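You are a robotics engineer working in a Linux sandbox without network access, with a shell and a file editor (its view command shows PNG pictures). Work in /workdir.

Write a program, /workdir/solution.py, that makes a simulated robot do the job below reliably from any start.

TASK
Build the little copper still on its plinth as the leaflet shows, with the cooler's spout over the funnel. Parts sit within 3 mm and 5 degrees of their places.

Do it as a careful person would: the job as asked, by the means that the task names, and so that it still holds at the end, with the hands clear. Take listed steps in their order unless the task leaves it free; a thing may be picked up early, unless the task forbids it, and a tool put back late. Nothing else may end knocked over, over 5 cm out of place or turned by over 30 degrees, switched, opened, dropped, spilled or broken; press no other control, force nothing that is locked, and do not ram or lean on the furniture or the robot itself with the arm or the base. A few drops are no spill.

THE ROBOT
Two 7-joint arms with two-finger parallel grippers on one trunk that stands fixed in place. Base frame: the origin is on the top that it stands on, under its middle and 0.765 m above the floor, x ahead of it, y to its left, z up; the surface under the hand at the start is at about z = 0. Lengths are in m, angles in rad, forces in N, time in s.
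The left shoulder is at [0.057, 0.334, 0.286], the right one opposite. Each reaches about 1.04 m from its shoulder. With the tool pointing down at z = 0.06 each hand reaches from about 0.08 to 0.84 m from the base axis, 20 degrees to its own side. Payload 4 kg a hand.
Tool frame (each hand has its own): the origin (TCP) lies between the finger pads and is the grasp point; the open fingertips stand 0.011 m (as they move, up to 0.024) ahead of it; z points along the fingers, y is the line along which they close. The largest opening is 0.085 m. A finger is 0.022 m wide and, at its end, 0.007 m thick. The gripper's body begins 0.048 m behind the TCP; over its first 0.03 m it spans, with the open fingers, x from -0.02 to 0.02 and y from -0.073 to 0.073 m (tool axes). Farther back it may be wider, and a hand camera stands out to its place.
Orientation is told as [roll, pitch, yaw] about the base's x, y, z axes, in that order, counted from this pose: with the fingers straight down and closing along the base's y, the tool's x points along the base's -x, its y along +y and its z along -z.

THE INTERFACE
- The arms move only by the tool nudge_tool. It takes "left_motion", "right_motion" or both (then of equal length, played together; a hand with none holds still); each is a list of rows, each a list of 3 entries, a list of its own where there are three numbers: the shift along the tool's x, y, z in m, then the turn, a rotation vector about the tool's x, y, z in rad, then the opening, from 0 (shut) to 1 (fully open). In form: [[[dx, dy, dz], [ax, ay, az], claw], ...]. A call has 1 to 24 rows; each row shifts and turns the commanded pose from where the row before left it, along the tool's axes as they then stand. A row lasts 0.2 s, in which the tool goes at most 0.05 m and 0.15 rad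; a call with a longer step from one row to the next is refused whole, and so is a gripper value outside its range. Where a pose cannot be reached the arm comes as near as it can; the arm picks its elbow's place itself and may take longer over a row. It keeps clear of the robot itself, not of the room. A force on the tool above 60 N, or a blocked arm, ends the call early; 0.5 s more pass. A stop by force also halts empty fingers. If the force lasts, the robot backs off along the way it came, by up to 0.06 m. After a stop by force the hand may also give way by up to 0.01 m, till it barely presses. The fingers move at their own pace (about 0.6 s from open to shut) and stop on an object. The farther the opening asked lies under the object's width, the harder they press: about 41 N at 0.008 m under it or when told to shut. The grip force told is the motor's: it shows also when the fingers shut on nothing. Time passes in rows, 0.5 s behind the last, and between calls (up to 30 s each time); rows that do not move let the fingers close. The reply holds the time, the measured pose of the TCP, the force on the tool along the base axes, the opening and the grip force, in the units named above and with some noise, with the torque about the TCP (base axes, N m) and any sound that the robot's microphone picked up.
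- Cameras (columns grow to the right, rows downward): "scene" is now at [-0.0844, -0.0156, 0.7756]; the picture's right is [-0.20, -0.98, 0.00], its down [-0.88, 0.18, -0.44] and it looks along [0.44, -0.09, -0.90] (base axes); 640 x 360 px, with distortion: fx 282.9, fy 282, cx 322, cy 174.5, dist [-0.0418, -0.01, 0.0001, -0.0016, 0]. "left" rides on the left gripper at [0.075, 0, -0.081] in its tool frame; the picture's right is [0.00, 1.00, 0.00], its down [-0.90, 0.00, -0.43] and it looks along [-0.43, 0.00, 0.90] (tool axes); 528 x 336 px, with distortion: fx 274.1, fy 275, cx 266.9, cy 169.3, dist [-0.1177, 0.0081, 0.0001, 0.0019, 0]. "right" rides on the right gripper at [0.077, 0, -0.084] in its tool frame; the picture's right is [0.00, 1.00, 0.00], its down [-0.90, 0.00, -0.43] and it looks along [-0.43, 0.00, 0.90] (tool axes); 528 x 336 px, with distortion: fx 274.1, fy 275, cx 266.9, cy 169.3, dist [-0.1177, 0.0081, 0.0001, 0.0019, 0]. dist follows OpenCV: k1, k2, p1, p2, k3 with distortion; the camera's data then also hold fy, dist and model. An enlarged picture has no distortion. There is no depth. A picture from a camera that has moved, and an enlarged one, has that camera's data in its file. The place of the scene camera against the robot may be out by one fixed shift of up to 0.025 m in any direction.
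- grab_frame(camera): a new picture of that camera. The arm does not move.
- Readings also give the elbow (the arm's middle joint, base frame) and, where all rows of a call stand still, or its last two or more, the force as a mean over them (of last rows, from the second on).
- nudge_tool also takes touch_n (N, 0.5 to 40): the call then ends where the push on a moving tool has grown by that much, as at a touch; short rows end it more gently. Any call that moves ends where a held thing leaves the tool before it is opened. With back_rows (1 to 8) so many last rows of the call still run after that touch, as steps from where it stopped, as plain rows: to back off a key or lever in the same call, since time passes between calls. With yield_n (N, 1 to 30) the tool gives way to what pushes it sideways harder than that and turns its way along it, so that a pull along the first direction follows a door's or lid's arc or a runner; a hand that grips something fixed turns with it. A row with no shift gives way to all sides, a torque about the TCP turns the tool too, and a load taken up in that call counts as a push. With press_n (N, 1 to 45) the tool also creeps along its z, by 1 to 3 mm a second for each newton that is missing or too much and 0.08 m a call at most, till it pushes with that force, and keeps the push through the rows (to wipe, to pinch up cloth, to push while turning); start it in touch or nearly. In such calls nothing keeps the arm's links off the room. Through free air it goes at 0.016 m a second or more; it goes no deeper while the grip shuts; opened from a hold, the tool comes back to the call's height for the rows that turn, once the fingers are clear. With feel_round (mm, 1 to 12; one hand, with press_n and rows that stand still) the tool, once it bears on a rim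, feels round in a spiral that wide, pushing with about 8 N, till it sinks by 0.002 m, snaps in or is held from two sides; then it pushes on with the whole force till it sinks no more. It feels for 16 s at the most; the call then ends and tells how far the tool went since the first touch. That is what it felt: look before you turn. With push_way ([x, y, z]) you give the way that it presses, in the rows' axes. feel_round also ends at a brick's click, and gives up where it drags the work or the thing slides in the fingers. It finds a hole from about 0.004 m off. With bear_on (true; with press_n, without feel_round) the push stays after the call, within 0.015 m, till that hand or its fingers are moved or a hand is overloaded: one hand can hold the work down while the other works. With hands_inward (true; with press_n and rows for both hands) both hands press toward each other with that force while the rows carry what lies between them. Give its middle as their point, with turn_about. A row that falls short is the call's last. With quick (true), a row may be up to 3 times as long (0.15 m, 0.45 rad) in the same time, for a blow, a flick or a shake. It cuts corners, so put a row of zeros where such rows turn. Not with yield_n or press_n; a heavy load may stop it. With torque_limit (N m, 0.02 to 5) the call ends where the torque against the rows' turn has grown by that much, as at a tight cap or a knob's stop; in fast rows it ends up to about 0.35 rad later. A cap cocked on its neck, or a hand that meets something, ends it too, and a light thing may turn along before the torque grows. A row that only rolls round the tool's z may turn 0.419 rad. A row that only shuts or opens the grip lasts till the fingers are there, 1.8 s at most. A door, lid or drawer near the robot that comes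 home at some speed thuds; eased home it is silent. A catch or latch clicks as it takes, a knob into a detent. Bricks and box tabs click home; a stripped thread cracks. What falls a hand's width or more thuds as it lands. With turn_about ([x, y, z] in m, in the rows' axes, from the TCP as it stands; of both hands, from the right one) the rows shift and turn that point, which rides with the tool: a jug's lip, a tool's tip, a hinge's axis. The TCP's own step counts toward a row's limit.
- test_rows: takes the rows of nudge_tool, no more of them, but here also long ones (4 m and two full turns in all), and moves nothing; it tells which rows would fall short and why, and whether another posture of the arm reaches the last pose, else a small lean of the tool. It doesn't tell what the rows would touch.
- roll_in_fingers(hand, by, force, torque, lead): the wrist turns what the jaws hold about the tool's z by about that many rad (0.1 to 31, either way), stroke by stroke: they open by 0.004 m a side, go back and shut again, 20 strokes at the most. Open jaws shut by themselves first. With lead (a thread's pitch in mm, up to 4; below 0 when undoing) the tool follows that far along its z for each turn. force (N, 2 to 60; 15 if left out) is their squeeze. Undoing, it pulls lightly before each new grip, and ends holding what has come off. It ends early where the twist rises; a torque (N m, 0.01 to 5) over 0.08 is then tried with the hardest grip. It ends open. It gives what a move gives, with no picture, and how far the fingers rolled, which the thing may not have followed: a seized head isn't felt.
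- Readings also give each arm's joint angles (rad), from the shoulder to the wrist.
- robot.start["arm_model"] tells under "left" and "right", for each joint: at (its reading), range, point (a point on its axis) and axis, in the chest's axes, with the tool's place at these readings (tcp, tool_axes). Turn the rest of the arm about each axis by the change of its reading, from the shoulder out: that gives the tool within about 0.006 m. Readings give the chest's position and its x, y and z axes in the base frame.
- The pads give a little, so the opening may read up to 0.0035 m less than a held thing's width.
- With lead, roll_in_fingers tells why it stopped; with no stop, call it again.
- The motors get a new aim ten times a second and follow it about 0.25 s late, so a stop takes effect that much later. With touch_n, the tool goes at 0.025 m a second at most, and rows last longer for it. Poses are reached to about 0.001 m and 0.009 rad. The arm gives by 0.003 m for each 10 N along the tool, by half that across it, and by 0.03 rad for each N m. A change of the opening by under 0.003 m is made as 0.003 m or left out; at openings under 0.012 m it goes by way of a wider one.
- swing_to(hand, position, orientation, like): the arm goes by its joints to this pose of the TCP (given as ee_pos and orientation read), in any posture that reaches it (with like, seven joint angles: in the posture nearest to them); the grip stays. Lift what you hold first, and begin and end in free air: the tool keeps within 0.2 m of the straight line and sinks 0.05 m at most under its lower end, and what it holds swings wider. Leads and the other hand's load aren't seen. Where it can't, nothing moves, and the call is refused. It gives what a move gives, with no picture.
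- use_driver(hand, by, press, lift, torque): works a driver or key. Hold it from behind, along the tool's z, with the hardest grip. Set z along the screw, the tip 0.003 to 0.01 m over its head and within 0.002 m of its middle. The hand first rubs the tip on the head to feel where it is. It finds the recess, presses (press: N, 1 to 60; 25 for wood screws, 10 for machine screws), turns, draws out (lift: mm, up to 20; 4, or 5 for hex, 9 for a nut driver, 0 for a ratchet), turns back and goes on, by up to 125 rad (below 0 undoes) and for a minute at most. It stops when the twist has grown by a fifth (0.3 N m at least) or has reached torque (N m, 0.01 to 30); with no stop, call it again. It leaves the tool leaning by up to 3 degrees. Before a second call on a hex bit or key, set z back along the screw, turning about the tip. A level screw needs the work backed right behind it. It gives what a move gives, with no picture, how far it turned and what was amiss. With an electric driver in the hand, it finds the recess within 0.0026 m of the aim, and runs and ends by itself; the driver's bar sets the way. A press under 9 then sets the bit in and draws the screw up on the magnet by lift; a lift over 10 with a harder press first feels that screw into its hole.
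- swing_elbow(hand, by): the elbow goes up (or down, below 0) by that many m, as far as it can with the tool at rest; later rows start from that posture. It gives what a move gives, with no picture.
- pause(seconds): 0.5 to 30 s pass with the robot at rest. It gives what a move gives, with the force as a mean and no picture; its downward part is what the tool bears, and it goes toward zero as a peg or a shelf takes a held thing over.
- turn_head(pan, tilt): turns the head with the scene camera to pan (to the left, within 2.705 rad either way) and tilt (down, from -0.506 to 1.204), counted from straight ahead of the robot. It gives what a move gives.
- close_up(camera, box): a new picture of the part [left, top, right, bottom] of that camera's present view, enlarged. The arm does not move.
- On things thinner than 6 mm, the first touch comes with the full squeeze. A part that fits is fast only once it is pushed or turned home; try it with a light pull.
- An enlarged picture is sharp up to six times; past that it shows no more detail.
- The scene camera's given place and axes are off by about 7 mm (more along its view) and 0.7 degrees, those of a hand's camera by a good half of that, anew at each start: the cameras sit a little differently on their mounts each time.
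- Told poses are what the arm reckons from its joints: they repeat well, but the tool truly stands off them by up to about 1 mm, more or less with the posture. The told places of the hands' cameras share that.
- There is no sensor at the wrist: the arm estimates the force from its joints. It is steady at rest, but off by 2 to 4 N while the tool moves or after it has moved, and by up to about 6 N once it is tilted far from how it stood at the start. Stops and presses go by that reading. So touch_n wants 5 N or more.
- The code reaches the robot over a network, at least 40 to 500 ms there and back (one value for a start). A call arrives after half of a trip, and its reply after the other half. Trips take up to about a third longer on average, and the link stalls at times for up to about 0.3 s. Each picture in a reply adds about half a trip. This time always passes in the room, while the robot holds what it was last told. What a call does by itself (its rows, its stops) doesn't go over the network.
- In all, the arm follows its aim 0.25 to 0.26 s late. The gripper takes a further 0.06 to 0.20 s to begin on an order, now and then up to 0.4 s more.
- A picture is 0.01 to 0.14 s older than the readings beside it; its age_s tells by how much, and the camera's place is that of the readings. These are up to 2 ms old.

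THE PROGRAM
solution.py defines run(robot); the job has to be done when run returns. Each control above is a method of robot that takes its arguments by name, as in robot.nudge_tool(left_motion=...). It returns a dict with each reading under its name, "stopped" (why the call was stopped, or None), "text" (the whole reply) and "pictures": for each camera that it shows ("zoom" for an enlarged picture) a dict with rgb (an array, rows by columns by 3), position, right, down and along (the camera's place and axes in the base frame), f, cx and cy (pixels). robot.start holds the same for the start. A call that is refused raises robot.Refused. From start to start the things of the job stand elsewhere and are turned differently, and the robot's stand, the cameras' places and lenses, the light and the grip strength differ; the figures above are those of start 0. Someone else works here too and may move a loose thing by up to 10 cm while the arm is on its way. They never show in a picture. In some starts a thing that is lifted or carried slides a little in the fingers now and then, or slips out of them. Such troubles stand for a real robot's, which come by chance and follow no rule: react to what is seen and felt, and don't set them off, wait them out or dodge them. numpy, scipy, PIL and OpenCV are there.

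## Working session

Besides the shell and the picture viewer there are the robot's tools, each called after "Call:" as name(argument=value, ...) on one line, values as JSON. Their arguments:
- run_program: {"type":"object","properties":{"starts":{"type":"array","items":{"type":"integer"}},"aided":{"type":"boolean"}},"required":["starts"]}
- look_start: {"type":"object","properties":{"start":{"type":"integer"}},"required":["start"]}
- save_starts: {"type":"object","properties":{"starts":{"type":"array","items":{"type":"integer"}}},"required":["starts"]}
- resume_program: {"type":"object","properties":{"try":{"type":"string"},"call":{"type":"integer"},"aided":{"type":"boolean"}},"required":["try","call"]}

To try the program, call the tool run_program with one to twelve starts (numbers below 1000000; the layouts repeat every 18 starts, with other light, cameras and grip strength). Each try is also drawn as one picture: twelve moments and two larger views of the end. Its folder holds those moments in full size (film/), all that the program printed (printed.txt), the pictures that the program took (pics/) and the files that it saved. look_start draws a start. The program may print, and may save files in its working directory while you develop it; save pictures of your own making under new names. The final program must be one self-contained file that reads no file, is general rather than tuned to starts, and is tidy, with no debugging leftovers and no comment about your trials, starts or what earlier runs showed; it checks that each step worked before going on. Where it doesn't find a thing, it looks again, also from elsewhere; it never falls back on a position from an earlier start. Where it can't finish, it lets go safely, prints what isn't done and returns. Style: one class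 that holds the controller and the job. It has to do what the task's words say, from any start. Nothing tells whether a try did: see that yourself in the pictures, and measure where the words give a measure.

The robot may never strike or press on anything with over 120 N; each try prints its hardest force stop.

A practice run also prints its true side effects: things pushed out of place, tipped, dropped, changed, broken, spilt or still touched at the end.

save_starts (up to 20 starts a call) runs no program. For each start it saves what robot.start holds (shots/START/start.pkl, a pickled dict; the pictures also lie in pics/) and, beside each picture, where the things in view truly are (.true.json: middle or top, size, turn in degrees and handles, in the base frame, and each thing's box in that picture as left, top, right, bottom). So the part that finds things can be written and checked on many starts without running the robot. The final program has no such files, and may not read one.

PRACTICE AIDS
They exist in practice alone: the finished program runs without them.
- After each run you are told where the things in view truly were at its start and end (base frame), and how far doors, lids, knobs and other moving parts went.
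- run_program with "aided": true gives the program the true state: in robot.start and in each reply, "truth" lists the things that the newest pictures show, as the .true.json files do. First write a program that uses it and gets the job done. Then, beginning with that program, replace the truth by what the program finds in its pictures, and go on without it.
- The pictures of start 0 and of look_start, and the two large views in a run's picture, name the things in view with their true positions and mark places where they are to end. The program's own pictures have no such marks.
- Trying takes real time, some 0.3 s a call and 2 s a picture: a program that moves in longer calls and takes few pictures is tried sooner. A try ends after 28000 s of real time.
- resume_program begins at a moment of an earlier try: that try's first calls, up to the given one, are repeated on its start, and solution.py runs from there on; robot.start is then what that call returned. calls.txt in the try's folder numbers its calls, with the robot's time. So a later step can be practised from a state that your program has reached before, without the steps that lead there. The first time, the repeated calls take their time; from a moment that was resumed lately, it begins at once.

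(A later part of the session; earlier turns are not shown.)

View /tmp/m0.png

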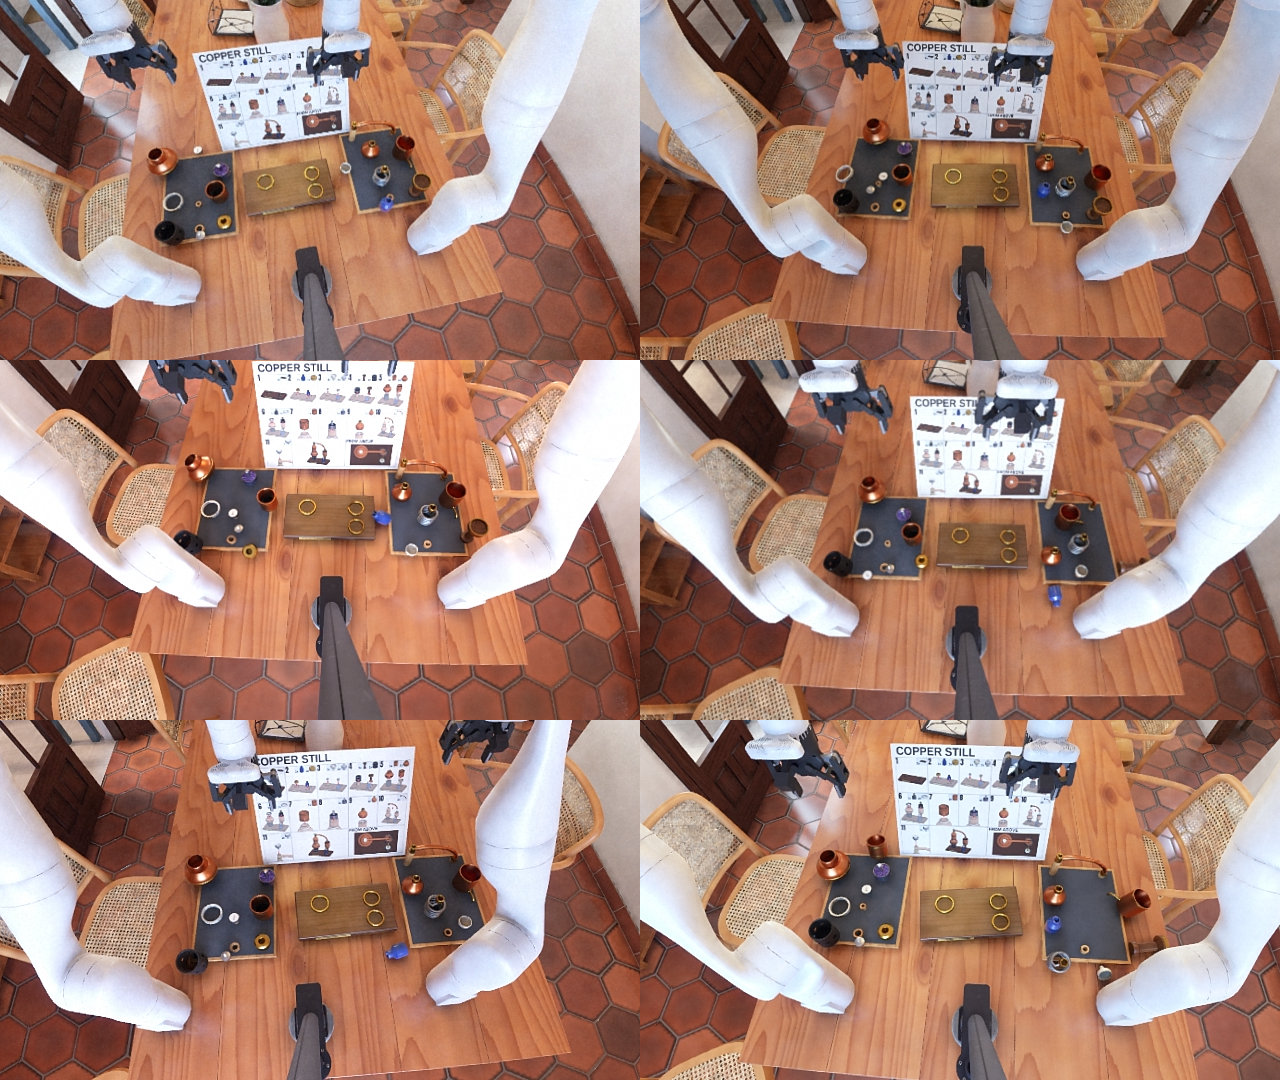

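View /tmp/m1.png

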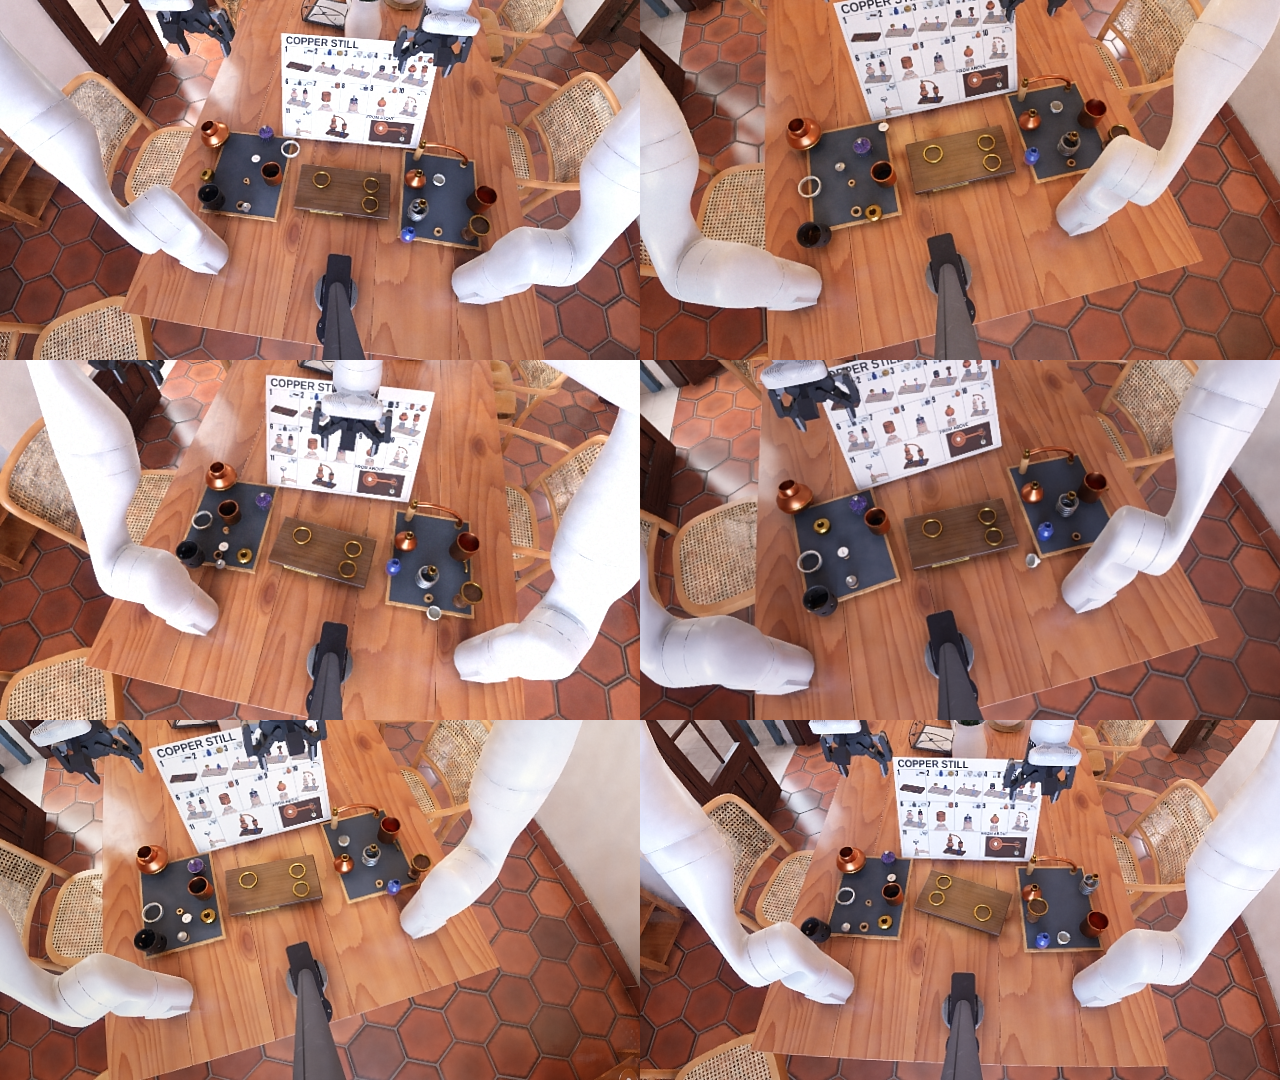

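View /tmp/m2.png

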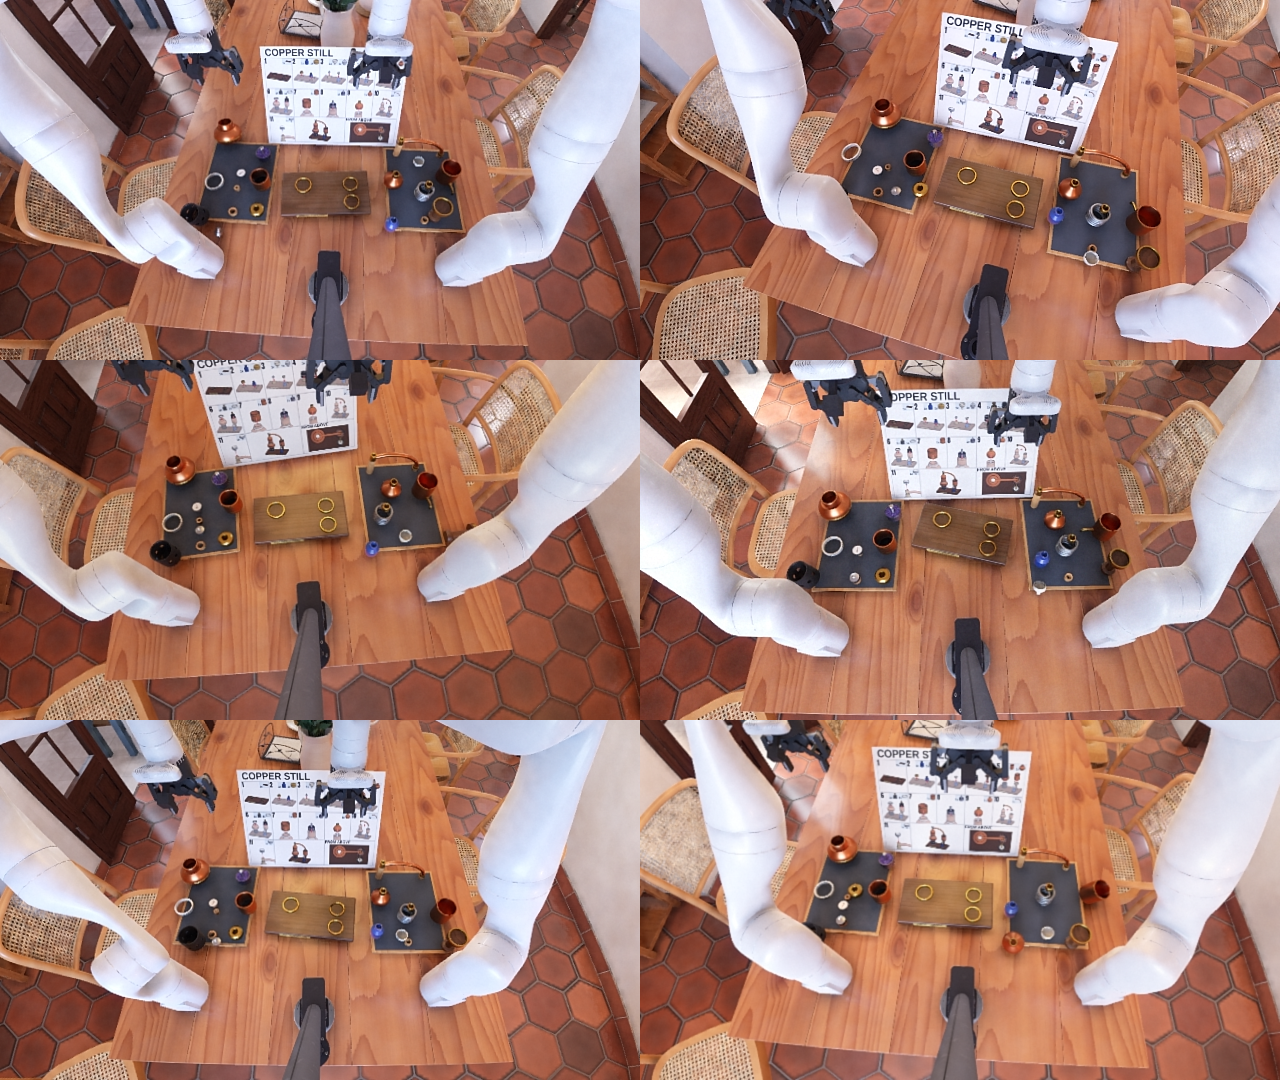

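```bash
cd /workdir; python3 -c "
import json,collections
T=collections.defaultdict(list)
for i in range(18):
    seen={}
    for c in ('scene','left','right'):
        for t in json.load(open(f'shots/{i}/pics/000_{c}.true.json'))['things']:
            seen[t['name']]=t
    for n,t in seen.items(): T[n].append((i,t))
for n,l in T.items():
    print(n)
    for i,t in l: print('  ',i,t['centre'],t['size'],t['yaw'],t['tilt'],t['foot_top_z'],{k:v for k,v in t.items() if k not in ('name','centre','size','yaw','tilt','foot_top_z','box')} or '')
"
```

```text
copper still plinth
   0 [0.284, 0.018, 0.015] [0.26, 0.14, 0.029] -90.0 0 [0.0, 0.029] 
   1 [0.281, -0.007, 0.015] [0.26, 0.14, 0.029] -88.0 0 [0.0, 0.029] 
   2 [0.275, 0.004, 0.015] [0.26, 0.14, 0.029] -91.0 0 [0.0, 0.029] 
   3 [0.275, -0.046, 0.015] [0.26, 0.14, 0.029] -91.0 0 [0.0, 0.029] 
   4 [0.278, -0.109, 0.015] [0.26, 0.14, 0.029] -89.0 0 [0.0, 0.029] 
   5 [0.277, 0.019, 0.015] [0.26, 0.14, 0.029] -84.0 0 [0.0, 0.029] 
   6 [0.275, 0.004, 0.015] [0.26, 0.14, 0.029] -91.0 0 [0.0, 0.029] 
   7 [0.275, -0.096, 0.015] [0.26, 0.14, 0.029] -91.0 0 [0.0, 0.029] 
   8 [0.274, 0.06, 0.015] [0.26, 0.14, 0.029] -97.0 0 [0.0, 0.029] 
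   9 [0.275, -0.096, 0.015] [0.26, 0.14, 0.029] -91.0 0 [0.0, 0.029] 
   10 [0.278, 0.018, 0.015] [0.26, 0.14, 0.029] -96.0 0 [0.0, 0.029] 
   11 [0.304, 0.002, 0.015] [0.26, 0.14, 0.029] 71.0 0 [0.0, 0.029] 
   12 [0.268, 0.015, 0.015] [0.26, 0.14, 0.029] -87.0 0 [0.0, 0.029] 
   13 [0.275, 0.054, 0.015] [0.26, 0.14, 0.029] -91.0 0 [0.0, 0.029] 
   14 [0.281, 0.01, 0.015] [0.26, 0.14, 0.029] -90.0 0 [0.0, 0.029] 
   15 [0.327, 0.001, 0.015] [0.26, 0.14, 0.029] -105.0 0 [0.0, 0.029] 
   16 [0.279, 0.009, 0.015] [0.26, 0.14, 0.029] -97.0 0 [0.0, 0.029] 
   17 [0.275, 0.054, 0.015] [0.26, 0.14, 0.029] -91.0 0 [0.0, 0.029] 
spirit lamp
   0 [0.205, 0.21, 0.019] [0.04, 0.04, 0.022] -91.0 0 [0.008, 0.03] 
   1 [0.205, 0.21, 0.019] [0.04, 0.04, 0.022] -91.0 0 [0.008, 0.03] 
   2 [0.164, 0.223, 0.018] [0.04, 0.04, 0.022] -109.0 25 [-0.003, 0.039] 
   3 [0.218, 0.126, 0.019] [0.04, 0.04, 0.022] -145.0 0 [0.008, 0.03] 
   4 [0.205, 0.11, 0.019] [0.04, 0.04, 0.022] -91.0 0 [0.008, 0.03] 
   5 [0.212, 0.228, 0.019] [0.04, 0.04, 0.022] -91.0 0 [0.008, 0.03] 
   6 [0.281, 0.401, 0.017] [0.04, 0.04, 0.022] -58.0 22 [-0.003, 0.037] 
   7 [0.184, 0.14, 0.019] [0.04, 0.04, 0.022] 17.0 0 [0.008, 0.03] 
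   8 [0.223, 0.258, 0.019] [0.04, 0.04, 0.022] -90.0 0 [0.008, 0.03] 
   9 [0.378, 0.232, 0.019] [0.04, 0.04, 0.022] -27.0 0 [0.008, 0.03] 
   10 [0.237, 0.208, 0.019] [0.04, 0.04, 0.022] 7.0 0 [0.008, 0.03] 
   11 [0.232, 0.222, 0.019] [0.04, 0.04, 0.022] -72.0 0 [0.008, 0.03] 
   12 [0.205, 0.21, 0.019] [0.04, 0.04, 0.022] -91.0 0 [0.008, 0.03] 
   13 [0.232, 0.226, 0.019] [0.04, 0.04, 0.022] 98.0 0 [0.008, 0.03] 
   14 [0.231, 0.215, 0.019] [0.04, 0.04, 0.022] -87.0 0 [0.008, 0.03] 
   15 [0.205, 0.21, 0.019] [0.04, 0.04, 0.022] -91.0 0 [0.008, 0.03] 
   16 [0.223, 0.226, 0.019] [0.04, 0.04, 0.022] -93.0 0 [0.008, 0.03] 
   17 [0.299, 0.318, 0.019] [0.04, 0.04, 0.022] -89.0 0 [0.008, 0.03] 
wick holder
   0 [0.178, 0.275, 0.023] [0.024, 0.024, 0.029] -150.0 0 [0.008, 0.037] 
   1 [0.25, 0.3, 0.023] [0.024, 0.024, 0.029] 175.0 0 [0.008, 0.037] 
   2 [0.229, 0.261, 0.023] [0.024, 0.024, 0.029] 41.0 0 [0.008, 0.037] 
   3 [0.194, 0.213, 0.023] [0.024, 0.024, 0.029] 149.0 0 [0.008, 0.037] 
   4 [0.175, 0.2, 0.023] [0.024, 0.024, 0.029] 158.0 0 [0.008, 0.037] 
   5 [0.18, 0.288, 0.023] [0.024, 0.024, 0.029] -145.0 0 [0.008, 0.037] 
   6 [0.193, 0.261, 0.023] [0.024, 0.024, 0.029] -161.0 0 [0.008, 0.037] 
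   7 [0.323, 0.203, 0.023] [0.024, 0.024, 0.029] -175.0 0 [0.008, 0.037] 
   8 [0.188, 0.311, 0.023] [0.024, 0.024, 0.029] 126.0 0 [0.008, 0.037] 
   9 [0.215, 0.177, 0.023] [0.024, 0.024, 0.029] -84.0 0 [0.008, 0.037] 
   10 [0.201, 0.281, 0.023] [0.024, 0.024, 0.029] -91.0 0 [0.008, 0.037] 
   11 [0.213, 0.328, 0.023] [0.024, 0.024, 0.029] 4.0 0 [0.008, 0.037] 
   12 [0.137, 0.311, 0.012] [0.024, 0.024, 0.029] -46.0 134 [-0.01, 0.034] 
   13 [0.211, 0.284, 0.023] [0.024, 0.024, 0.029] -5.0 0 [0.008, 0.037] 
   14 [0.262, 0.286, 0.023] [0.024, 0.024, 0.029] -111.0 0 [0.008, 0.037] 
   15 [0.201, 0.281, 0.023] [0.024, 0.024, 0.029] -91.0 0 [0.008, 0.037] 
   16 [0.195, 0.277, 0.023] [0.024, 0.024, 0.029] -90.0 0 [0.008, 0.037] 
   17 [0.204, 0.337, 0.023] [0.024, 0.024, 0.029] -91.0 0 [0.008, 0.037] 
still stove
   0 [0.197, 0.354, 0.035] [0.058, 0.058, 0.053] -48.0 0 [0.008, 0.061] 
   1 [0.208, 0.359, 0.035] [0.058, 0.058, 0.053] -91.0 0 [0.008, 0.061] 
   2 [0.183, 0.395, 0.032] [0.058, 0.058, 0.053] -60.0 11 [0.0, 0.064] 
   3 [0.202, 0.357, 0.033] [0.058, 0.058, 0.053] -142.0 13 [-0.003, 0.068] 
   4 [0.165, 0.279, 0.032] [0.058, 0.058, 0.053] -62.0 11 [-0.002, 0.066] 
   5 [0.196, 0.376, 0.035] [0.058, 0.058, 0.053] -108.0 0 [0.008, 0.061] 
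   6 [0.208, 0.359, 0.035] [0.058, 0.058, 0.053] -91.0 0 [0.008, 0.061] 
   7 [0.162, 0.279, 0.032] [0.058, 0.058, 0.053] 50.0 11 [-0.002, 0.065] 
   8 [0.2, 0.392, 0.035] [0.058, 0.058, 0.053] 158.0 0 [0.008, 0.061] 
   9 [0.182, 0.246, 0.035] [0.058, 0.058, 0.053] -79.0 0 [0.008, 0.061] 
   10 [0.208, 0.359, 0.035] [0.058, 0.058, 0.053] -91.0 0 [0.008, 0.061] 
   11 [0.201, 0.407, 0.031] [0.058, 0.058, 0.053] -167.0 10 [-0.001, 0.063] 
   12 [0.179, 0.381, 0.033] [0.058, 0.058, 0.053] -156.0 14 [-0.003, 0.068] 
   13 [0.163, 0.437, 0.031] [0.058, 0.058, 0.053] 134.0 10 [-0.001, 0.064] 
   14 [0.198, 0.369, 0.035] [0.058, 0.058, 0.053] 120.0 0 [0.008, 0.061] 
   15 [0.208, 0.411, 0.032] [0.058, 0.058, 0.053] -178.0 12 [0.0, 0.064] 
   16 [0.202, 0.344, 0.035] [0.058, 0.058, 0.053] -46.0 0 [0.008, 0.061] 
   17 [0.158, 0.405, 0.032] [0.058, 0.058, 0.053] 89.0 11 [0.0, 0.063] 
still boiler
   0 [0.428, 0.383, 0.046] [0.09, 0.09, 0.075] -51.0 0 [0.008, 0.083] 
   1 [0.45, 0.312, 0.046] [0.09, 0.09, 0.075] -31.0 0 [0.008, 0.083] 
   2 [0.427, 0.404, 0.043] [0.09, 0.09, 0.075] -33.0 21 [-0.014, 0.101] 
   3 [0.449, 0.297, 0.046] [0.09, 0.09, 0.075] 10.0 0 [0.008, 0.083] 
   4 [0.426, 0.278, 0.046] [0.09, 0.09, 0.075] 167.0 0 [0.008, 0.083] 
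   5 [0.392, 0.399, 0.046] [0.09, 0.09, 0.075] -63.0 0 [0.008, 0.083] 
   6 [0.412, 0.409, 0.042] [0.09, 0.09, 0.075] -151.0 15 [-0.01, 0.094] 
   7 [0.435, 0.281, 0.046] [0.09, 0.09, 0.075] 82.0 0 [0.008, 0.083] 
   8 [0.447, 0.388, 0.046] [0.09, 0.09, 0.075] -180.0 0 [0.008, 0.083] 
   9 [0.471, 0.289, 0.042] [0.09, 0.09, 0.075] -168.0 16 [-0.007, 0.092] 
   10 [0.448, 0.33, 0.046] [0.09, 0.09, 0.075] 37.0 0 [0.008, 0.083] 
   11 [0.43, 0.352, 0.046] [0.09, 0.09, 0.075] -138.0 0 [0.008, 0.083] 
   12 [0.466, 0.341, 0.043] [0.09, 0.09, 0.075] -63.0 19 [-0.013, 0.098] 
   13 [0.425, 0.39, 0.046] [0.09, 0.09, 0.075] 107.0 0 [0.008, 0.083] 
   14 [0.453, 0.351, 0.046] [0.09, 0.09, 0.075] -155.0 0 [0.008, 0.083] 
   15 [0.411, 0.36, 0.046] [0.09, 0.09, 0.075] 66.0 0 [0.008, 0.083] 
   16 [0.426, 0.378, 0.046] [0.09, 0.09, 0.075] -63.0 0 [0.008, 0.083] 
   17 [0.428, 0.379, 0.046] [0.09, 0.09, 0.075] 138.0 0 [0.008, 0.083] 
still seal ring
   0 [0.298, 0.357, 0.013] [0.056, 0.056, 0.009] -91.0 0 [0.008, 0.017] 
   1 [0.309, 0.396, 0.012] [0.056, 0.056, 0.009] 21.0 16 [-0.002, 0.026] 
   2 [0.298, 0.357, 0.013] [0.056, 0.056, 0.009] -91.0 0 [0.008, 0.017] 
   3 [0.297, 0.307, 0.013] [0.056, 0.056, 0.009] -91.0 0 [0.008, 0.017] 
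   4 [0.3, 0.246, 0.013] [0.056, 0.056, 0.009] -79.0 0 [0.008, 0.017] 
   5 [0.278, 0.364, 0.013] [0.056, 0.056, 0.009] 8.0 0 [0.008, 0.017] 
   6 [0.4, 0.175, 0.013] [0.056, 0.056, 0.009] 164.0 0 [0.008, 0.017] 
   7 [0.294, 0.287, 0.013] [0.056, 0.056, 0.009] 131.0 0 [0.008, 0.017] 
   8 [0.312, 0.407, 0.013] [0.056, 0.056, 0.009] -90.0 0 [0.008, 0.017] 
   9 [0.293, 0.272, 0.013] [0.056, 0.056, 0.009] -102.0 0 [0.008, 0.017] 
   10 [0.297, 0.357, 0.013] [0.056, 0.056, 0.009] -91.0 0 [0.008, 0.017] 
   11 [0.318, 0.355, 0.013] [0.056, 0.056, 0.009] -92.0 0 [0.008, 0.017] 
   12 [0.297, 0.357, 0.013] [0.056, 0.056, 0.009] -91.0 0 [0.008, 0.017] 
   13 [0.297, 0.45, 0.011] [0.056, 0.056, 0.009] 107.0 14 [-0.002, 0.024] 
   14 [0.297, 0.37, 0.013] [0.056, 0.056, 0.009] 14.0 0 [0.008, 0.017] 
   15 [0.298, 0.357, 0.013] [0.056, 0.056, 0.009] -91.0 0 [0.008, 0.017] 
   16 [0.314, 0.399, 0.013] [0.056, 0.056, 0.009] 170.0 0 [0.008, 0.017] 
   17 [0.301, 0.413, 0.013] [0.056, 0.056, 0.009] -91.0 0 [0.008, 0.017] 
still column
   0 [0.296, 0.223, 0.031] [0.054, 0.054, 0.046] 93.0 0 [0.008, 0.054] 
   1 [0.297, 0.209, 0.031] [0.054, 0.054, 0.046] -91.0 0 [0.008, 0.054] 
   2 [0.319, 0.185, 0.031] [0.054, 0.054, 0.046] -114.0 0 [0.008, 0.054] 
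   3 [0.297, 0.159, 0.031] [0.054, 0.054, 0.046] -91.0 0 [0.008, 0.054] 
   4 [0.297, 0.109, 0.031] [0.054, 0.054, 0.046] -91.0 0 [0.008, 0.054] 
   5 [0.466, 0.292, 0.029] [0.054, 0.054, 0.046] 96.0 15 [-0.001, 0.059] 
   6 [0.297, 0.209, 0.031] [0.054, 0.054, 0.046] -91.0 0 [0.008, 0.054] 
   7 [0.271, 0.098, 0.031] [0.054, 0.054, 0.046] 174.0 0 [0.008, 0.054] 
   8 [0.338, 0.33, 0.031] [0.054, 0.054, 0.046] -79.0 0 [0.008, 0.054] 
   9 [0.349, 0.094, 0.031] [0.054, 0.054, 0.046] -67.0 0 [0.008, 0.054] 
   10 [0.318, 0.211, 0.031] [0.054, 0.054, 0.046] -4.0 0 [0.008, 0.054] 
   11 [0.315, 0.207, 0.031] [0.054, 0.054, 0.046] -92.0 0 [0.008, 0.054] 
   12 [0.297, 0.209, 0.031] [0.054, 0.054, 0.046] -91.0 0 [0.008, 0.054] 
   13 [0.297, 0.259, 0.031] [0.054, 0.054, 0.046] -91.0 0 [0.008, 0.054] 
   14 [0.338, 0.2, 0.031] [0.054, 0.054, 0.046] 48.0 0 [0.008, 0.054] 
   15 [0.297, 0.209, 0.031] [0.054, 0.054, 0.046] -91.0 0 [0.008, 0.054] 
   16 [0.313, 0.203, 0.031] [0.054, 0.054, 0.046] 38.0 0 [0.008, 0.054] 
   17 [0.292, 0.242, 0.031] [0.054, 0.054, 0.046] 142.0 0 [0.008, 0.054] 
lavender basket
   0 [0.369, 0.21, 0.034] [0.045, 0.045, 0.051] 48.0 0 [0.008, 0.059] 
   1 [0.395, 0.215, 0.034] [0.045, 0.045, 0.051] -91.0 0 [0.008, 0.059] 
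   2 [0.402, 0.25, 0.034] [0.045, 0.045, 0.051] -177.0 0 [0.008, 0.059] 
   3 [0.367, 0.191, 0.034] [0.045, 0.045, 0.051] -96.0 0 [0.008, 0.059] 
   4 [0.395, 0.095, 0.034] [0.045, 0.045, 0.051] 20.0 0 [0.008, 0.059] 
   5 [0.386, 0.266, 0.034] [0.045, 0.045, 0.051] -157.0 0 [0.008, 0.059] 
   6 [0.441, 0.257, 0.034] [0.045, 0.045, 0.051] 102.0 0 [0.008, 0.059] 
   7 [0.366, 0.14, 0.034] [0.045, 0.045, 0.051] 88.0 0 [0.008, 0.059] 
   8 [0.395, 0.249, 0.034] [0.045, 0.045, 0.051] -136.0 0 [0.008, 0.059] 
   9 [0.415, 0.134, 0.034] [0.045, 0.045, 0.051] -84.0 0 [0.008, 0.059] 
   10 [0.395, 0.215, 0.034] [0.045, 0.045, 0.051] -91.0 0 [0.008, 0.059] 
   11 [0.449, 0.24, 0.034] [0.045, 0.045, 0.051] -1.0 0 [0.008, 0.059] 
   12 [0.395, 0.215, 0.034] [0.045, 0.045, 0.051] -91.0 0 [0.008, 0.059] 
   13 [0.392, 0.233, 0.034] [0.045, 0.045, 0.051] -5.0 0 [0.008, 0.059] 
   14 [0.419, 0.236, 0.034] [0.045, 0.045, 0.051] -87.0 0 [0.008, 0.059] 
   15 [0.393, 0.196, 0.034] [0.045, 0.045, 0.051] -125.0 0 [0.008, 0.059] 
   16 [0.413, 0.226, 0.034] [0.045, 0.045, 0.051] -93.0 0 [0.008, 0.059] 
   17 [0.405, 0.244, 0.034] [0.045, 0.045, 0.051] -128.0 0 [0.008, 0.059] 
still head
   0 [0.353, -0.252, 0.038] [0.058, 0.058, 0.059] -97.0 0 [0.008, 0.067] 
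   1 [0.354, -0.224, 0.038] [0.058, 0.058, 0.059] 85.0 0 [0.008, 0.067] 
   2 [0.349, -0.21, 0.038] [0.058, 0.058, 0.059] 99.0 0 [0.008, 0.067] 
   3 [0.237, -0.241, 0.038] [0.058, 0.058, 0.059] 68.0 0 [0.008, 0.067] 
   4 [0.331, -0.304, 0.038] [0.058, 0.058, 0.059] -91.0 0 [0.008, 0.067] 
   5 [0.331, -0.204, 0.038] [0.058, 0.058, 0.059] -91.0 0 [0.008, 0.067] 
   6 [0.328, -0.195, 0.038] [0.058, 0.058, 0.059] -94.0 0 [0.008, 0.067] 
   7 [0.331, -0.304, 0.038] [0.058, 0.058, 0.059] -91.0 0 [0.008, 0.067] 
   8 [0.331, -0.154, 0.038] [0.058, 0.058, 0.059] -91.0 0 [0.008, 0.067] 
   9 [0.331, -0.304, 0.038] [0.058, 0.058, 0.059] -91.0 0 [0.008, 0.067] 
   10 [0.273, -0.191, 0.038] [0.058, 0.058, 0.059] -111.0 0 [0.008, 0.067] 
   11 [0.327, -0.199, 0.038] [0.058, 0.058, 0.059] -89.0 0 [0.008, 0.067] 
   12 [0.31, -0.188, 0.038] [0.058, 0.058, 0.059] 53.0 0 [0.008, 0.067] 
   13 [0.326, -0.147, 0.038] [0.058, 0.058, 0.059] -89.0 0 [0.008, 0.067] 
   14 [0.339, -0.258, 0.038] [0.058, 0.058, 0.059] -2.0 0 [0.008, 0.067] 
   15 [0.353, -0.256, 0.038] [0.058, 0.058, 0.059] -16.0 0 [0.008, 0.067] 
   16 [0.331, -0.204, 0.038] [0.058, 0.058, 0.059] -91.0 0 [0.008, 0.067] 
   17 [0.158, -0.127, 0.035] [0.058, 0.058, 0.059] 114.0 19 [-0.006, 0.076] 
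lavender water flask
   0 [0.167, -0.247, 0.033] [0.036, 0.036, 0.05] 78.0 0 [0.008, 0.058] 
   1 [0.263, -0.209, 0.033] [0.036, 0.036, 0.05] 100.0 0 [0.008, 0.058] 
   2 [0.268, -0.141, 0.028] [0.036, 0.036, 0.05] -75.0 54 [-0.004, 0.06] 
   3 [0.121, -0.24, 0.018] [0.036, 0.036, 0.05] -87.0 90 [-0.007, 0.043] 
   4 [0.151, -0.224, 0.018] [0.036, 0.036, 0.05] 15.0 90 [-0.007, 0.043] 
   5 [0.247, -0.192, 0.033] [0.036, 0.036, 0.05] 54.0 0 [0.008, 0.058] 
   6 [0.163, -0.171, 0.033] [0.036, 0.036, 0.05] 38.0 0 [0.008, 0.058] 
   7 [0.229, -0.272, 0.033] [0.036, 0.036, 0.05] 66.0 0 [0.008, 0.058] 
   8 [0.253, -0.124, 0.033] [0.036, 0.036, 0.05] 155.0 0 [0.008, 0.058] 
   9 [0.218, -0.295, 0.033] [0.036, 0.036, 0.05] 72.0 0 [0.008, 0.058] 
   10 [0.163, -0.299, 0.033] [0.036, 0.036, 0.05] 121.0 0 [0.008, 0.058] 
   11 [0.182, -0.213, 0.033] [0.036, 0.036, 0.05] 6.0 0 [0.008, 0.058] 
   12 [0.171, -0.171, 0.033] [0.036, 0.036, 0.05] -69.0 0 [0.008, 0.058] 
   13 [0.246, -0.119, 0.033] [0.036, 0.036, 0.05] -36.0 0 [0.008, 0.058] 
   14 [0.163, -0.174, 0.033] [0.036, 0.036, 0.05] -37.0 0 [0.008, 0.058] 
   15 [0.237, -0.202, 0.033] [0.036, 0.036, 0.05] 103.0 0 [0.008, 0.058] 
   16 [0.22, -0.18, 0.033] [0.036, 0.036, 0.05] -58.0 0 [0.008, 0.058] 
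   17 [0.256, -0.125, 0.033] [0.036, 0.036, 0.05] 76.0 0 [0.008, 0.058] 
tiny enamel funnel
   0 [0.306, -0.161, 0.015] [0.032, 0.032, 0.029] 137.0 0 [0.0, 0.029] 
   1 [0.151, -0.262, 0.015] [0.032, 0.032, 0.029] 23.0 0 [0.0, 0.029] 
   2 [0.166, -0.217, 0.023] [0.032, 0.032, 0.029] -46.0 0 [0.008, 0.037] 
   3 [0.189, -0.319, 0.023] [0.032, 0.032, 0.029] -91.0 0 [0.008, 0.037] 
   4 [0.208, -0.414, 0.023] [0.032, 0.032, 0.029] -173.0 0 [0.008, 0.037] 
   5 [0.137, -0.308, 0.011] [0.032, 0.032, 0.029] 68.0 59 [-0.016, 0.038] 
   6 [0.33, -0.26, 0.023] [0.032, 0.032, 0.029] -176.0 0 [0.008, 0.037] 
   7 [0.351, -0.386, 0.023] [0.032, 0.032, 0.029] -142.0 0 [0.008, 0.037] 
   8 [0.151, -0.229, 0.015] [0.032, 0.032, 0.029] 161.0 0 [0.0, 0.029] 
   9 [0.157, -0.249, 0.011] [0.032, 0.032, 0.029] -58.0 59 [-0.014, 0.036] 
   10 [0.344, -0.215, 0.023] [0.032, 0.032, 0.029] -9.0 0 [0.008, 0.037] 
   11 [0.188, -0.269, 0.023] [0.032, 0.032, 0.029] -89.0 0 [0.008, 0.037] 
   12 [0.374, -0.271, 0.023] [0.032, 0.032, 0.029] 176.0 0 [0.008, 0.037] 
   13 [0.159, -0.211, 0.023] [0.032, 0.032, 0.029] 172.0 0 [0.008, 0.037] 
   14 [0.189, -0.269, 0.023] [0.032, 0.032, 0.029] -91.0 0 [0.008, 0.037] 
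   15 [0.159, -0.187, 0.015] [0.032, 0.032, 0.029] -132.0 30 [-0.009, 0.038] 
   16 [0.204, -0.248, 0.023] [0.032, 0.032, 0.029] 109.0 0 [0.008, 0.037] 
   17 [0.189, -0.219, 0.023] [0.032, 0.032, 0.029] -91.0 0 [0.008, 0.037] 
cooler pedestal
   0 [0.194, -0.347, 0.048] [0.052, 0.052, 0.08] -91.0 0 [0.008, 0.088] 
   1 [0.194, -0.347, 0.048] [0.052, 0.052, 0.08] -91.0 0 [0.008, 0.088] 
   2 [0.211, -0.384, 0.048] [0.052, 0.052, 0.08] -138.0 0 [0.008, 0.088] 
   3 [0.205, -0.475, 0.022] [0.052, 0.052, 0.08] -9.0 83 [-0.018, 0.063] 
   5 [0.198, -0.425, 0.022] [0.052, 0.052, 0.08] -164.0 83 [-0.018, 0.063] 
   6 [0.184, -0.332, 0.048] [0.052, 0.052, 0.08] -94.0 0 [0.008, 0.088] 
   7 [0.208, -0.482, 0.048] [0.052, 0.052, 0.08] 78.0 0 [0.008, 0.088] 
   8 [0.194, -0.297, 0.048] [0.052, 0.052, 0.08] -91.0 0 [0.008, 0.088] 
   10 [0.188, -0.376, 0.048] [0.052, 0.052, 0.08] -71.0 0 [0.008, 0.088] 
   11 [0.255, -0.195, 0.048] [0.052, 0.052, 0.08] 8.0 0 [0.008, 0.088] 
   12 [0.202, -0.298, 0.048] [0.052, 0.052, 0.08] -80.0 0 [0.008, 0.088] 
   13 [0.174, -0.315, 0.048] [0.052, 0.052, 0.08] 120.0 0 [0.008, 0.088] 
   14 [0.182, -0.424, 0.022] [0.052, 0.052, 0.08] 0.0 83 [-0.013, 0.057] 
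   15 [0.209, -0.378, 0.048] [0.052, 0.052, 0.08] 103.0 0 [0.008, 0.088] 
   16 [0.175, -0.381, 0.048] [0.052, 0.052, 0.08] 164.0 0 [0.008, 0.088] 
   17 [0.17, -0.286, 0.048] [0.052, 0.052, 0.08] 157.0 0 [0.008, 0.088] 
little cooler tub
   0 [0.314, -0.354, 0.042] [0.058, 0.09, 0.067] -76.0 0 [0.008, 0.075] 
   1 [0.312, -0.381, 0.042] [0.058, 0.09, 0.067] 47.0 0 [0.008, 0.075] 
   2 [0.314, -0.354, 0.042] [0.058, 0.09, 0.067] -76.0 0 [0.008, 0.075] 
   3 [0.352, -0.314, 0.042] [0.058, 0.09, 0.067] -3.0 0 [0.008, 0.075] 
   4 [0.314, -0.453, 0.042] [0.058, 0.09, 0.067] -76.0 0 [0.008, 0.075] 
   5 [0.319, -0.39, 0.043] [0.058, 0.09, 0.067] 149.0 19 [-0.006, 0.092] 
   6 [0.29, -0.374, 0.042] [0.058, 0.09, 0.067] 63.0 0 [0.008, 0.075] 
   7 [0.308, -0.476, 0.042] [0.058, 0.09, 0.067] 33.0 0 [0.008, 0.075] 
   8 [0.314, -0.304, 0.042] [0.058, 0.09, 0.067] -76.0 0 [0.008, 0.075] 
   9 [0.296, -0.466, 0.042] [0.058, 0.09, 0.067] 0.0 0 [0.008, 0.075] 
   10 [0.314, -0.353, 0.042] [0.058, 0.09, 0.067] -76.0 0 [0.008, 0.075] 
   11 [0.237, -0.359, 0.042] [0.058, 0.09, 0.067] 74.0 0 [0.008, 0.075] 
   12 [0.314, -0.353, 0.042] [0.058, 0.09, 0.067] -76.0 0 [0.008, 0.075] 
   13 [0.292, -0.318, 0.042] [0.058, 0.09, 0.067] 106.0 0 [0.008, 0.075] 
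   14 [0.314, -0.353, 0.042] [0.058, 0.09, 0.067] -76.0 0 [0.008, 0.075] 
   15 [0.32, -0.371, 0.042] [0.058, 0.09, 0.067] 174.0 0 [0.008, 0.075] 
   16 [0.277, -0.392, 0.042] [0.058, 0.09, 0.067] 23.0 0 [0.008, 0.075] 
   17 [0.324, -0.372, 0.036] [0.058, 0.09, 0.067] 34.0 23 [-0.012, 0.084] 
cooling coil
   0 [0.254, -0.258, 0.045] [0.05, 0.05, 0.074] 172.0 0 [0.008, 0.082] 
   1 [0.271, -0.272, 0.045] [0.05, 0.05, 0.074] -91.0 0 [0.008, 0.082] 
   2 [0.271, -0.272, 0.045] [0.05, 0.05, 0.074] -91.0 0 [0.008, 0.082] 
   3 [0.271, -0.322, 0.045] [0.05, 0.05, 0.074] -91.0 0 [0.008, 0.082] 
   4 [0.259, -0.345, 0.045] [0.05, 0.05, 0.074] 86.0 0 [0.008, 0.082] 
   5 [0.146, -0.195, 0.042] [0.05, 0.05, 0.074] 89.0 17 [-0.001, 0.085] 
   6 [0.232, -0.197, 0.045] [0.05, 0.05, 0.074] 106.0 0 [0.008, 0.082] 
   7 [0.234, -0.374, 0.045] [0.05, 0.05, 0.074] 0.0 0 [0.008, 0.082] 
   8 [0.237, -0.208, 0.045] [0.05, 0.05, 0.074] -9.0 0 [0.008, 0.082] 
   9 [0.271, -0.372, 0.045] [0.05, 0.05, 0.074] -91.0 0 [0.008, 0.082] 
   10 [0.271, -0.272, 0.045] [0.05, 0.05, 0.074] -91.0 0 [0.008, 0.082] 
   11 [0.356, -0.372, 0.045] [0.05, 0.05, 0.074] 89.0 0 [0.008, 0.082] 
   12 [0.271, -0.272, 0.045] [0.05, 0.05, 0.074] -91.0 0 [0.008, 0.082] 
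   13 [0.27, -0.218, 0.045] [0.05, 0.05, 0.074] -89.0 0 [0.008, 0.082] 
   14 [0.258, -0.219, 0.045] [0.05, 0.05, 0.074] 9.0 0 [0.008, 0.082] 
   15 [0.271, -0.272, 0.045] [0.05, 0.05, 0.074] -91.0 0 [0.008, 0.082] 
   16 [0.271, -0.272, 0.045] [0.05, 0.05, 0.074] -91.0 0 [0.008, 0.082] 
   17 [0.303, -0.222, 0.045] [0.05, 0.05, 0.074] 164.0 0 [0.008, 0.082] 
swan neck pipe
   0 [0.414, -0.279, 0.051] [0.157, 0.017, 0.086] -91.0 0 [0.008, 0.094] 
   1 [0.414, -0.279, 0.051] [0.157, 0.017, 0.086] -91.0 0 [0.008, 0.094] 
   2 [0.414, -0.279, 0.051] [0.157, 0.017, 0.086] -91.0 0 [0.008, 0.094] 
   3 [0.414, -0.329, 0.051] [0.157, 0.017, 0.086] -91.0 0 [0.008, 0.094] 
   4 [0.414, -0.379, 0.051] [0.157, 0.017, 0.086] -91.0 0 [0.008, 0.094] 
   5 [0.414, -0.279, 0.051] [0.157, 0.017, 0.086] -91.0 0 [0.008, 0.094] 
   6 [0.407, -0.275, 0.051] [0.157, 0.017, 0.086] -94.0 0 [0.008, 0.094] 
   7 [0.414, -0.379, 0.051] [0.157, 0.017, 0.086] -91.0 0 [0.008, 0.094] 
   8 [0.414, -0.229, 0.051] [0.157, 0.017, 0.086] -91.0 0 [0.008, 0.094] 
   9 [0.414, -0.379, 0.051] [0.157, 0.017, 0.086] -91.0 0 [0.008, 0.094] 
   10 [0.414, -0.279, 0.051] [0.157, 0.017, 0.086] -91.0 0 [0.008, 0.094] 
   11 [0.413, -0.271, 0.051] [0.157, 0.017, 0.086] -89.0 0 [0.008, 0.094] 
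   12 [0.414, -0.279, 0.051] [0.157, 0.017, 0.086] -91.0 0 [0.008, 0.094] 
   13 [0.413, -0.219, 0.051] [0.157, 0.017, 0.086] -89.0 0 [0.008, 0.094] 
   14 [0.414, -0.279, 0.051] [0.157, 0.017, 0.086] -91.0 0 [0.008, 0.094] 
   15 [0.414, -0.279, 0.051] [0.157, 0.017, 0.086] -91.0 0 [0.008, 0.094] 
   16 [0.414, -0.279, 0.051] [0.157, 0.017, 0.086] -91.0 0 [0.008, 0.094] 
   17 [0.414, -0.229, 0.051] [0.157, 0.017, 0.086] -91.0 0 [0.008, 0.094] 
still thermometer
   0 [0.46, 0.282, 0.012] [0.026, 0.026, 0.023] -93.0 0 [0.0, 0.023] 
   1 [0.294, 0.268, 0.02] [0.026, 0.026, 0.023] -14.0 0 [0.008, 0.031] 
   2 [0.276, 0.282, 0.02] [0.026, 0.026, 0.023] -91.0 0 [0.008, 0.031] 
   3 [0.172, 0.271, 0.02] [0.026, 0.026, 0.023] -57.0 0 [0.008, 0.031] 
   4 [0.276, 0.182, 0.02] [0.026, 0.026, 0.023] -91.0 0 [0.008, 0.031] 
   5 [0.326, 0.296, 0.02] [0.026, 0.026, 0.023] -85.0 0 [0.008, 0.031] 
   6 [0.344, 0.267, 0.02] [0.026, 0.026, 0.023] -20.0 0 [0.008, 0.031] 
   7 [0.407, 0.078, 0.02] [0.026, 0.026, 0.023] 10.0 0 [0.008, 0.031] 
   8 [0.236, 0.316, 0.02] [0.026, 0.026, 0.023] -25.0 0 [0.008, 0.031] 
   9 [0.289, 0.186, 0.02] [0.026, 0.026, 0.023] -84.0 0 [0.008, 0.031] 
   10 [0.245, 0.261, 0.02] [0.026, 0.026, 0.023] -147.0 0 [0.008, 0.031] 
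   11 [0.374, 0.22, 0.02] [0.026, 0.026, 0.023] -111.0 0 [0.008, 0.031] 
   12 [0.32, 0.273, 0.02] [0.026, 0.026, 0.023] -144.0 0 [0.008, 0.031] 
   13 [0.254, 0.35, 0.02] [0.026, 0.026, 0.023] 137.0 0 [0.008, 0.031] 
   14 [0.332, 0.297, 0.02] [0.026, 0.026, 0.023] -77.0 0 [0.008, 0.031] 
   15 [0.276, 0.282, 0.02] [0.026, 0.026, 0.023] -91.0 0 [0.008, 0.031] 
   16 [0.317, 0.304, 0.02] [0.026, 0.026, 0.023] 78.0 0 [0.008, 0.031] 
   17 [0.247, 0.339, 0.02] [0.026, 0.026, 0.023] 73.0 0 [0.008, 0.031] 
little copper still leaflet
   4 [0.545, -0.102, 0.133] [0.42, 0.193, 0.265] -90.0 0 [0.0, 0.265] 
   9 [0.59, -0.064, 0.133] [0.42, 0.193, 0.265] -83.0 0 [0.0, 0.265] 
```

Call:
look_start(start=5)

```text
time: 0.0
left_ee_pos: [0.4178, 0.3466, 0.2859]
left_orientation: [-0.002, 0.002, 0.002]
left_ft_force: [0.0, 0.0, 0.0]
left_torque: [0.0, 0.0, 0.0]
left_width: 0.0851
left_grip_force: 0.2
left_joint angles: [-1.019, 0.672, -1.641, 1.738, 0.672, 1.484, 2.431]
left_elbow: [0.1841, 0.556, 0.6191]
right_ee_pos: [0.4482, -0.1025, 0.271]
right_orientation: [0.0, 0.0, 0.002]
right_ft_force: [0.0, 0.0, 0.0]
right_torque: [0.0, 0.0, 0.0]
right_width: 0.0851
right_grip_force: 0.0
right_joint angles: [0.183, 0.417, -0.508, 1.506, 0.208, 1.272, 2.424]
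right_elbow: [0.226, -0.305, 0.672]
chest position: [-0.0001, 0.0001, 0.2857]
chest axes: [[1.0, 0.0004, 0.0], [-0.0004, 1.0, 0.0], [0.0, 0.0, 1.0]]
head pan, tilt: [0.049, 1.077]
pictures: runs/002_start5/pics/000_scene.png, runs/002_start5/pics/000_right.png, runs/002_start5/pics/000_left.png
```

```bash
cd /workdir; mkdir -p dev; cat > solution.py <<'EOF'
import numpy as np, pickle
from scipy.spatial.transform import Rotation as Rot
R0=np.diag([-1.,1,-1])
def run(robot):
    print(robot.start.keys())
    print(robot.start.get('truth'))
    r=robot.nudge_tool(left_motion=[[[0,0.04,0],[0,0,0],1]]*3, right_motion=[[[0,-0.045,0],[0,0,0],1]]*3)
    print(r['text']); print(r.keys(), r['pictures'].keys())
    r=robot.nudge_tool(right_motion=[[[0,-0.045,0],[0,0,0],1]]*3)
    r=robot.turn_head(pan=0,tilt=0.8)
    print(r['text']); print(r.keys(), r['pictures'].keys())
    r=robot.grab_frame(camera='scene')
    print(r['text']); print(r.keys(), r['pictures'].keys())
    for y in (130,180,220):
      for x in (235,295,355):
        r=robot.close_up(camera='scene',box=[x-10,y-10,x+70,y+50])
    print(r['text']); print(r.keys(), {k:{a:(b if a!='rgb' else b.shape) for a,b in p.items()} for k,p in r['pictures'].items()})
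EOF
```

```text
(no output)
```

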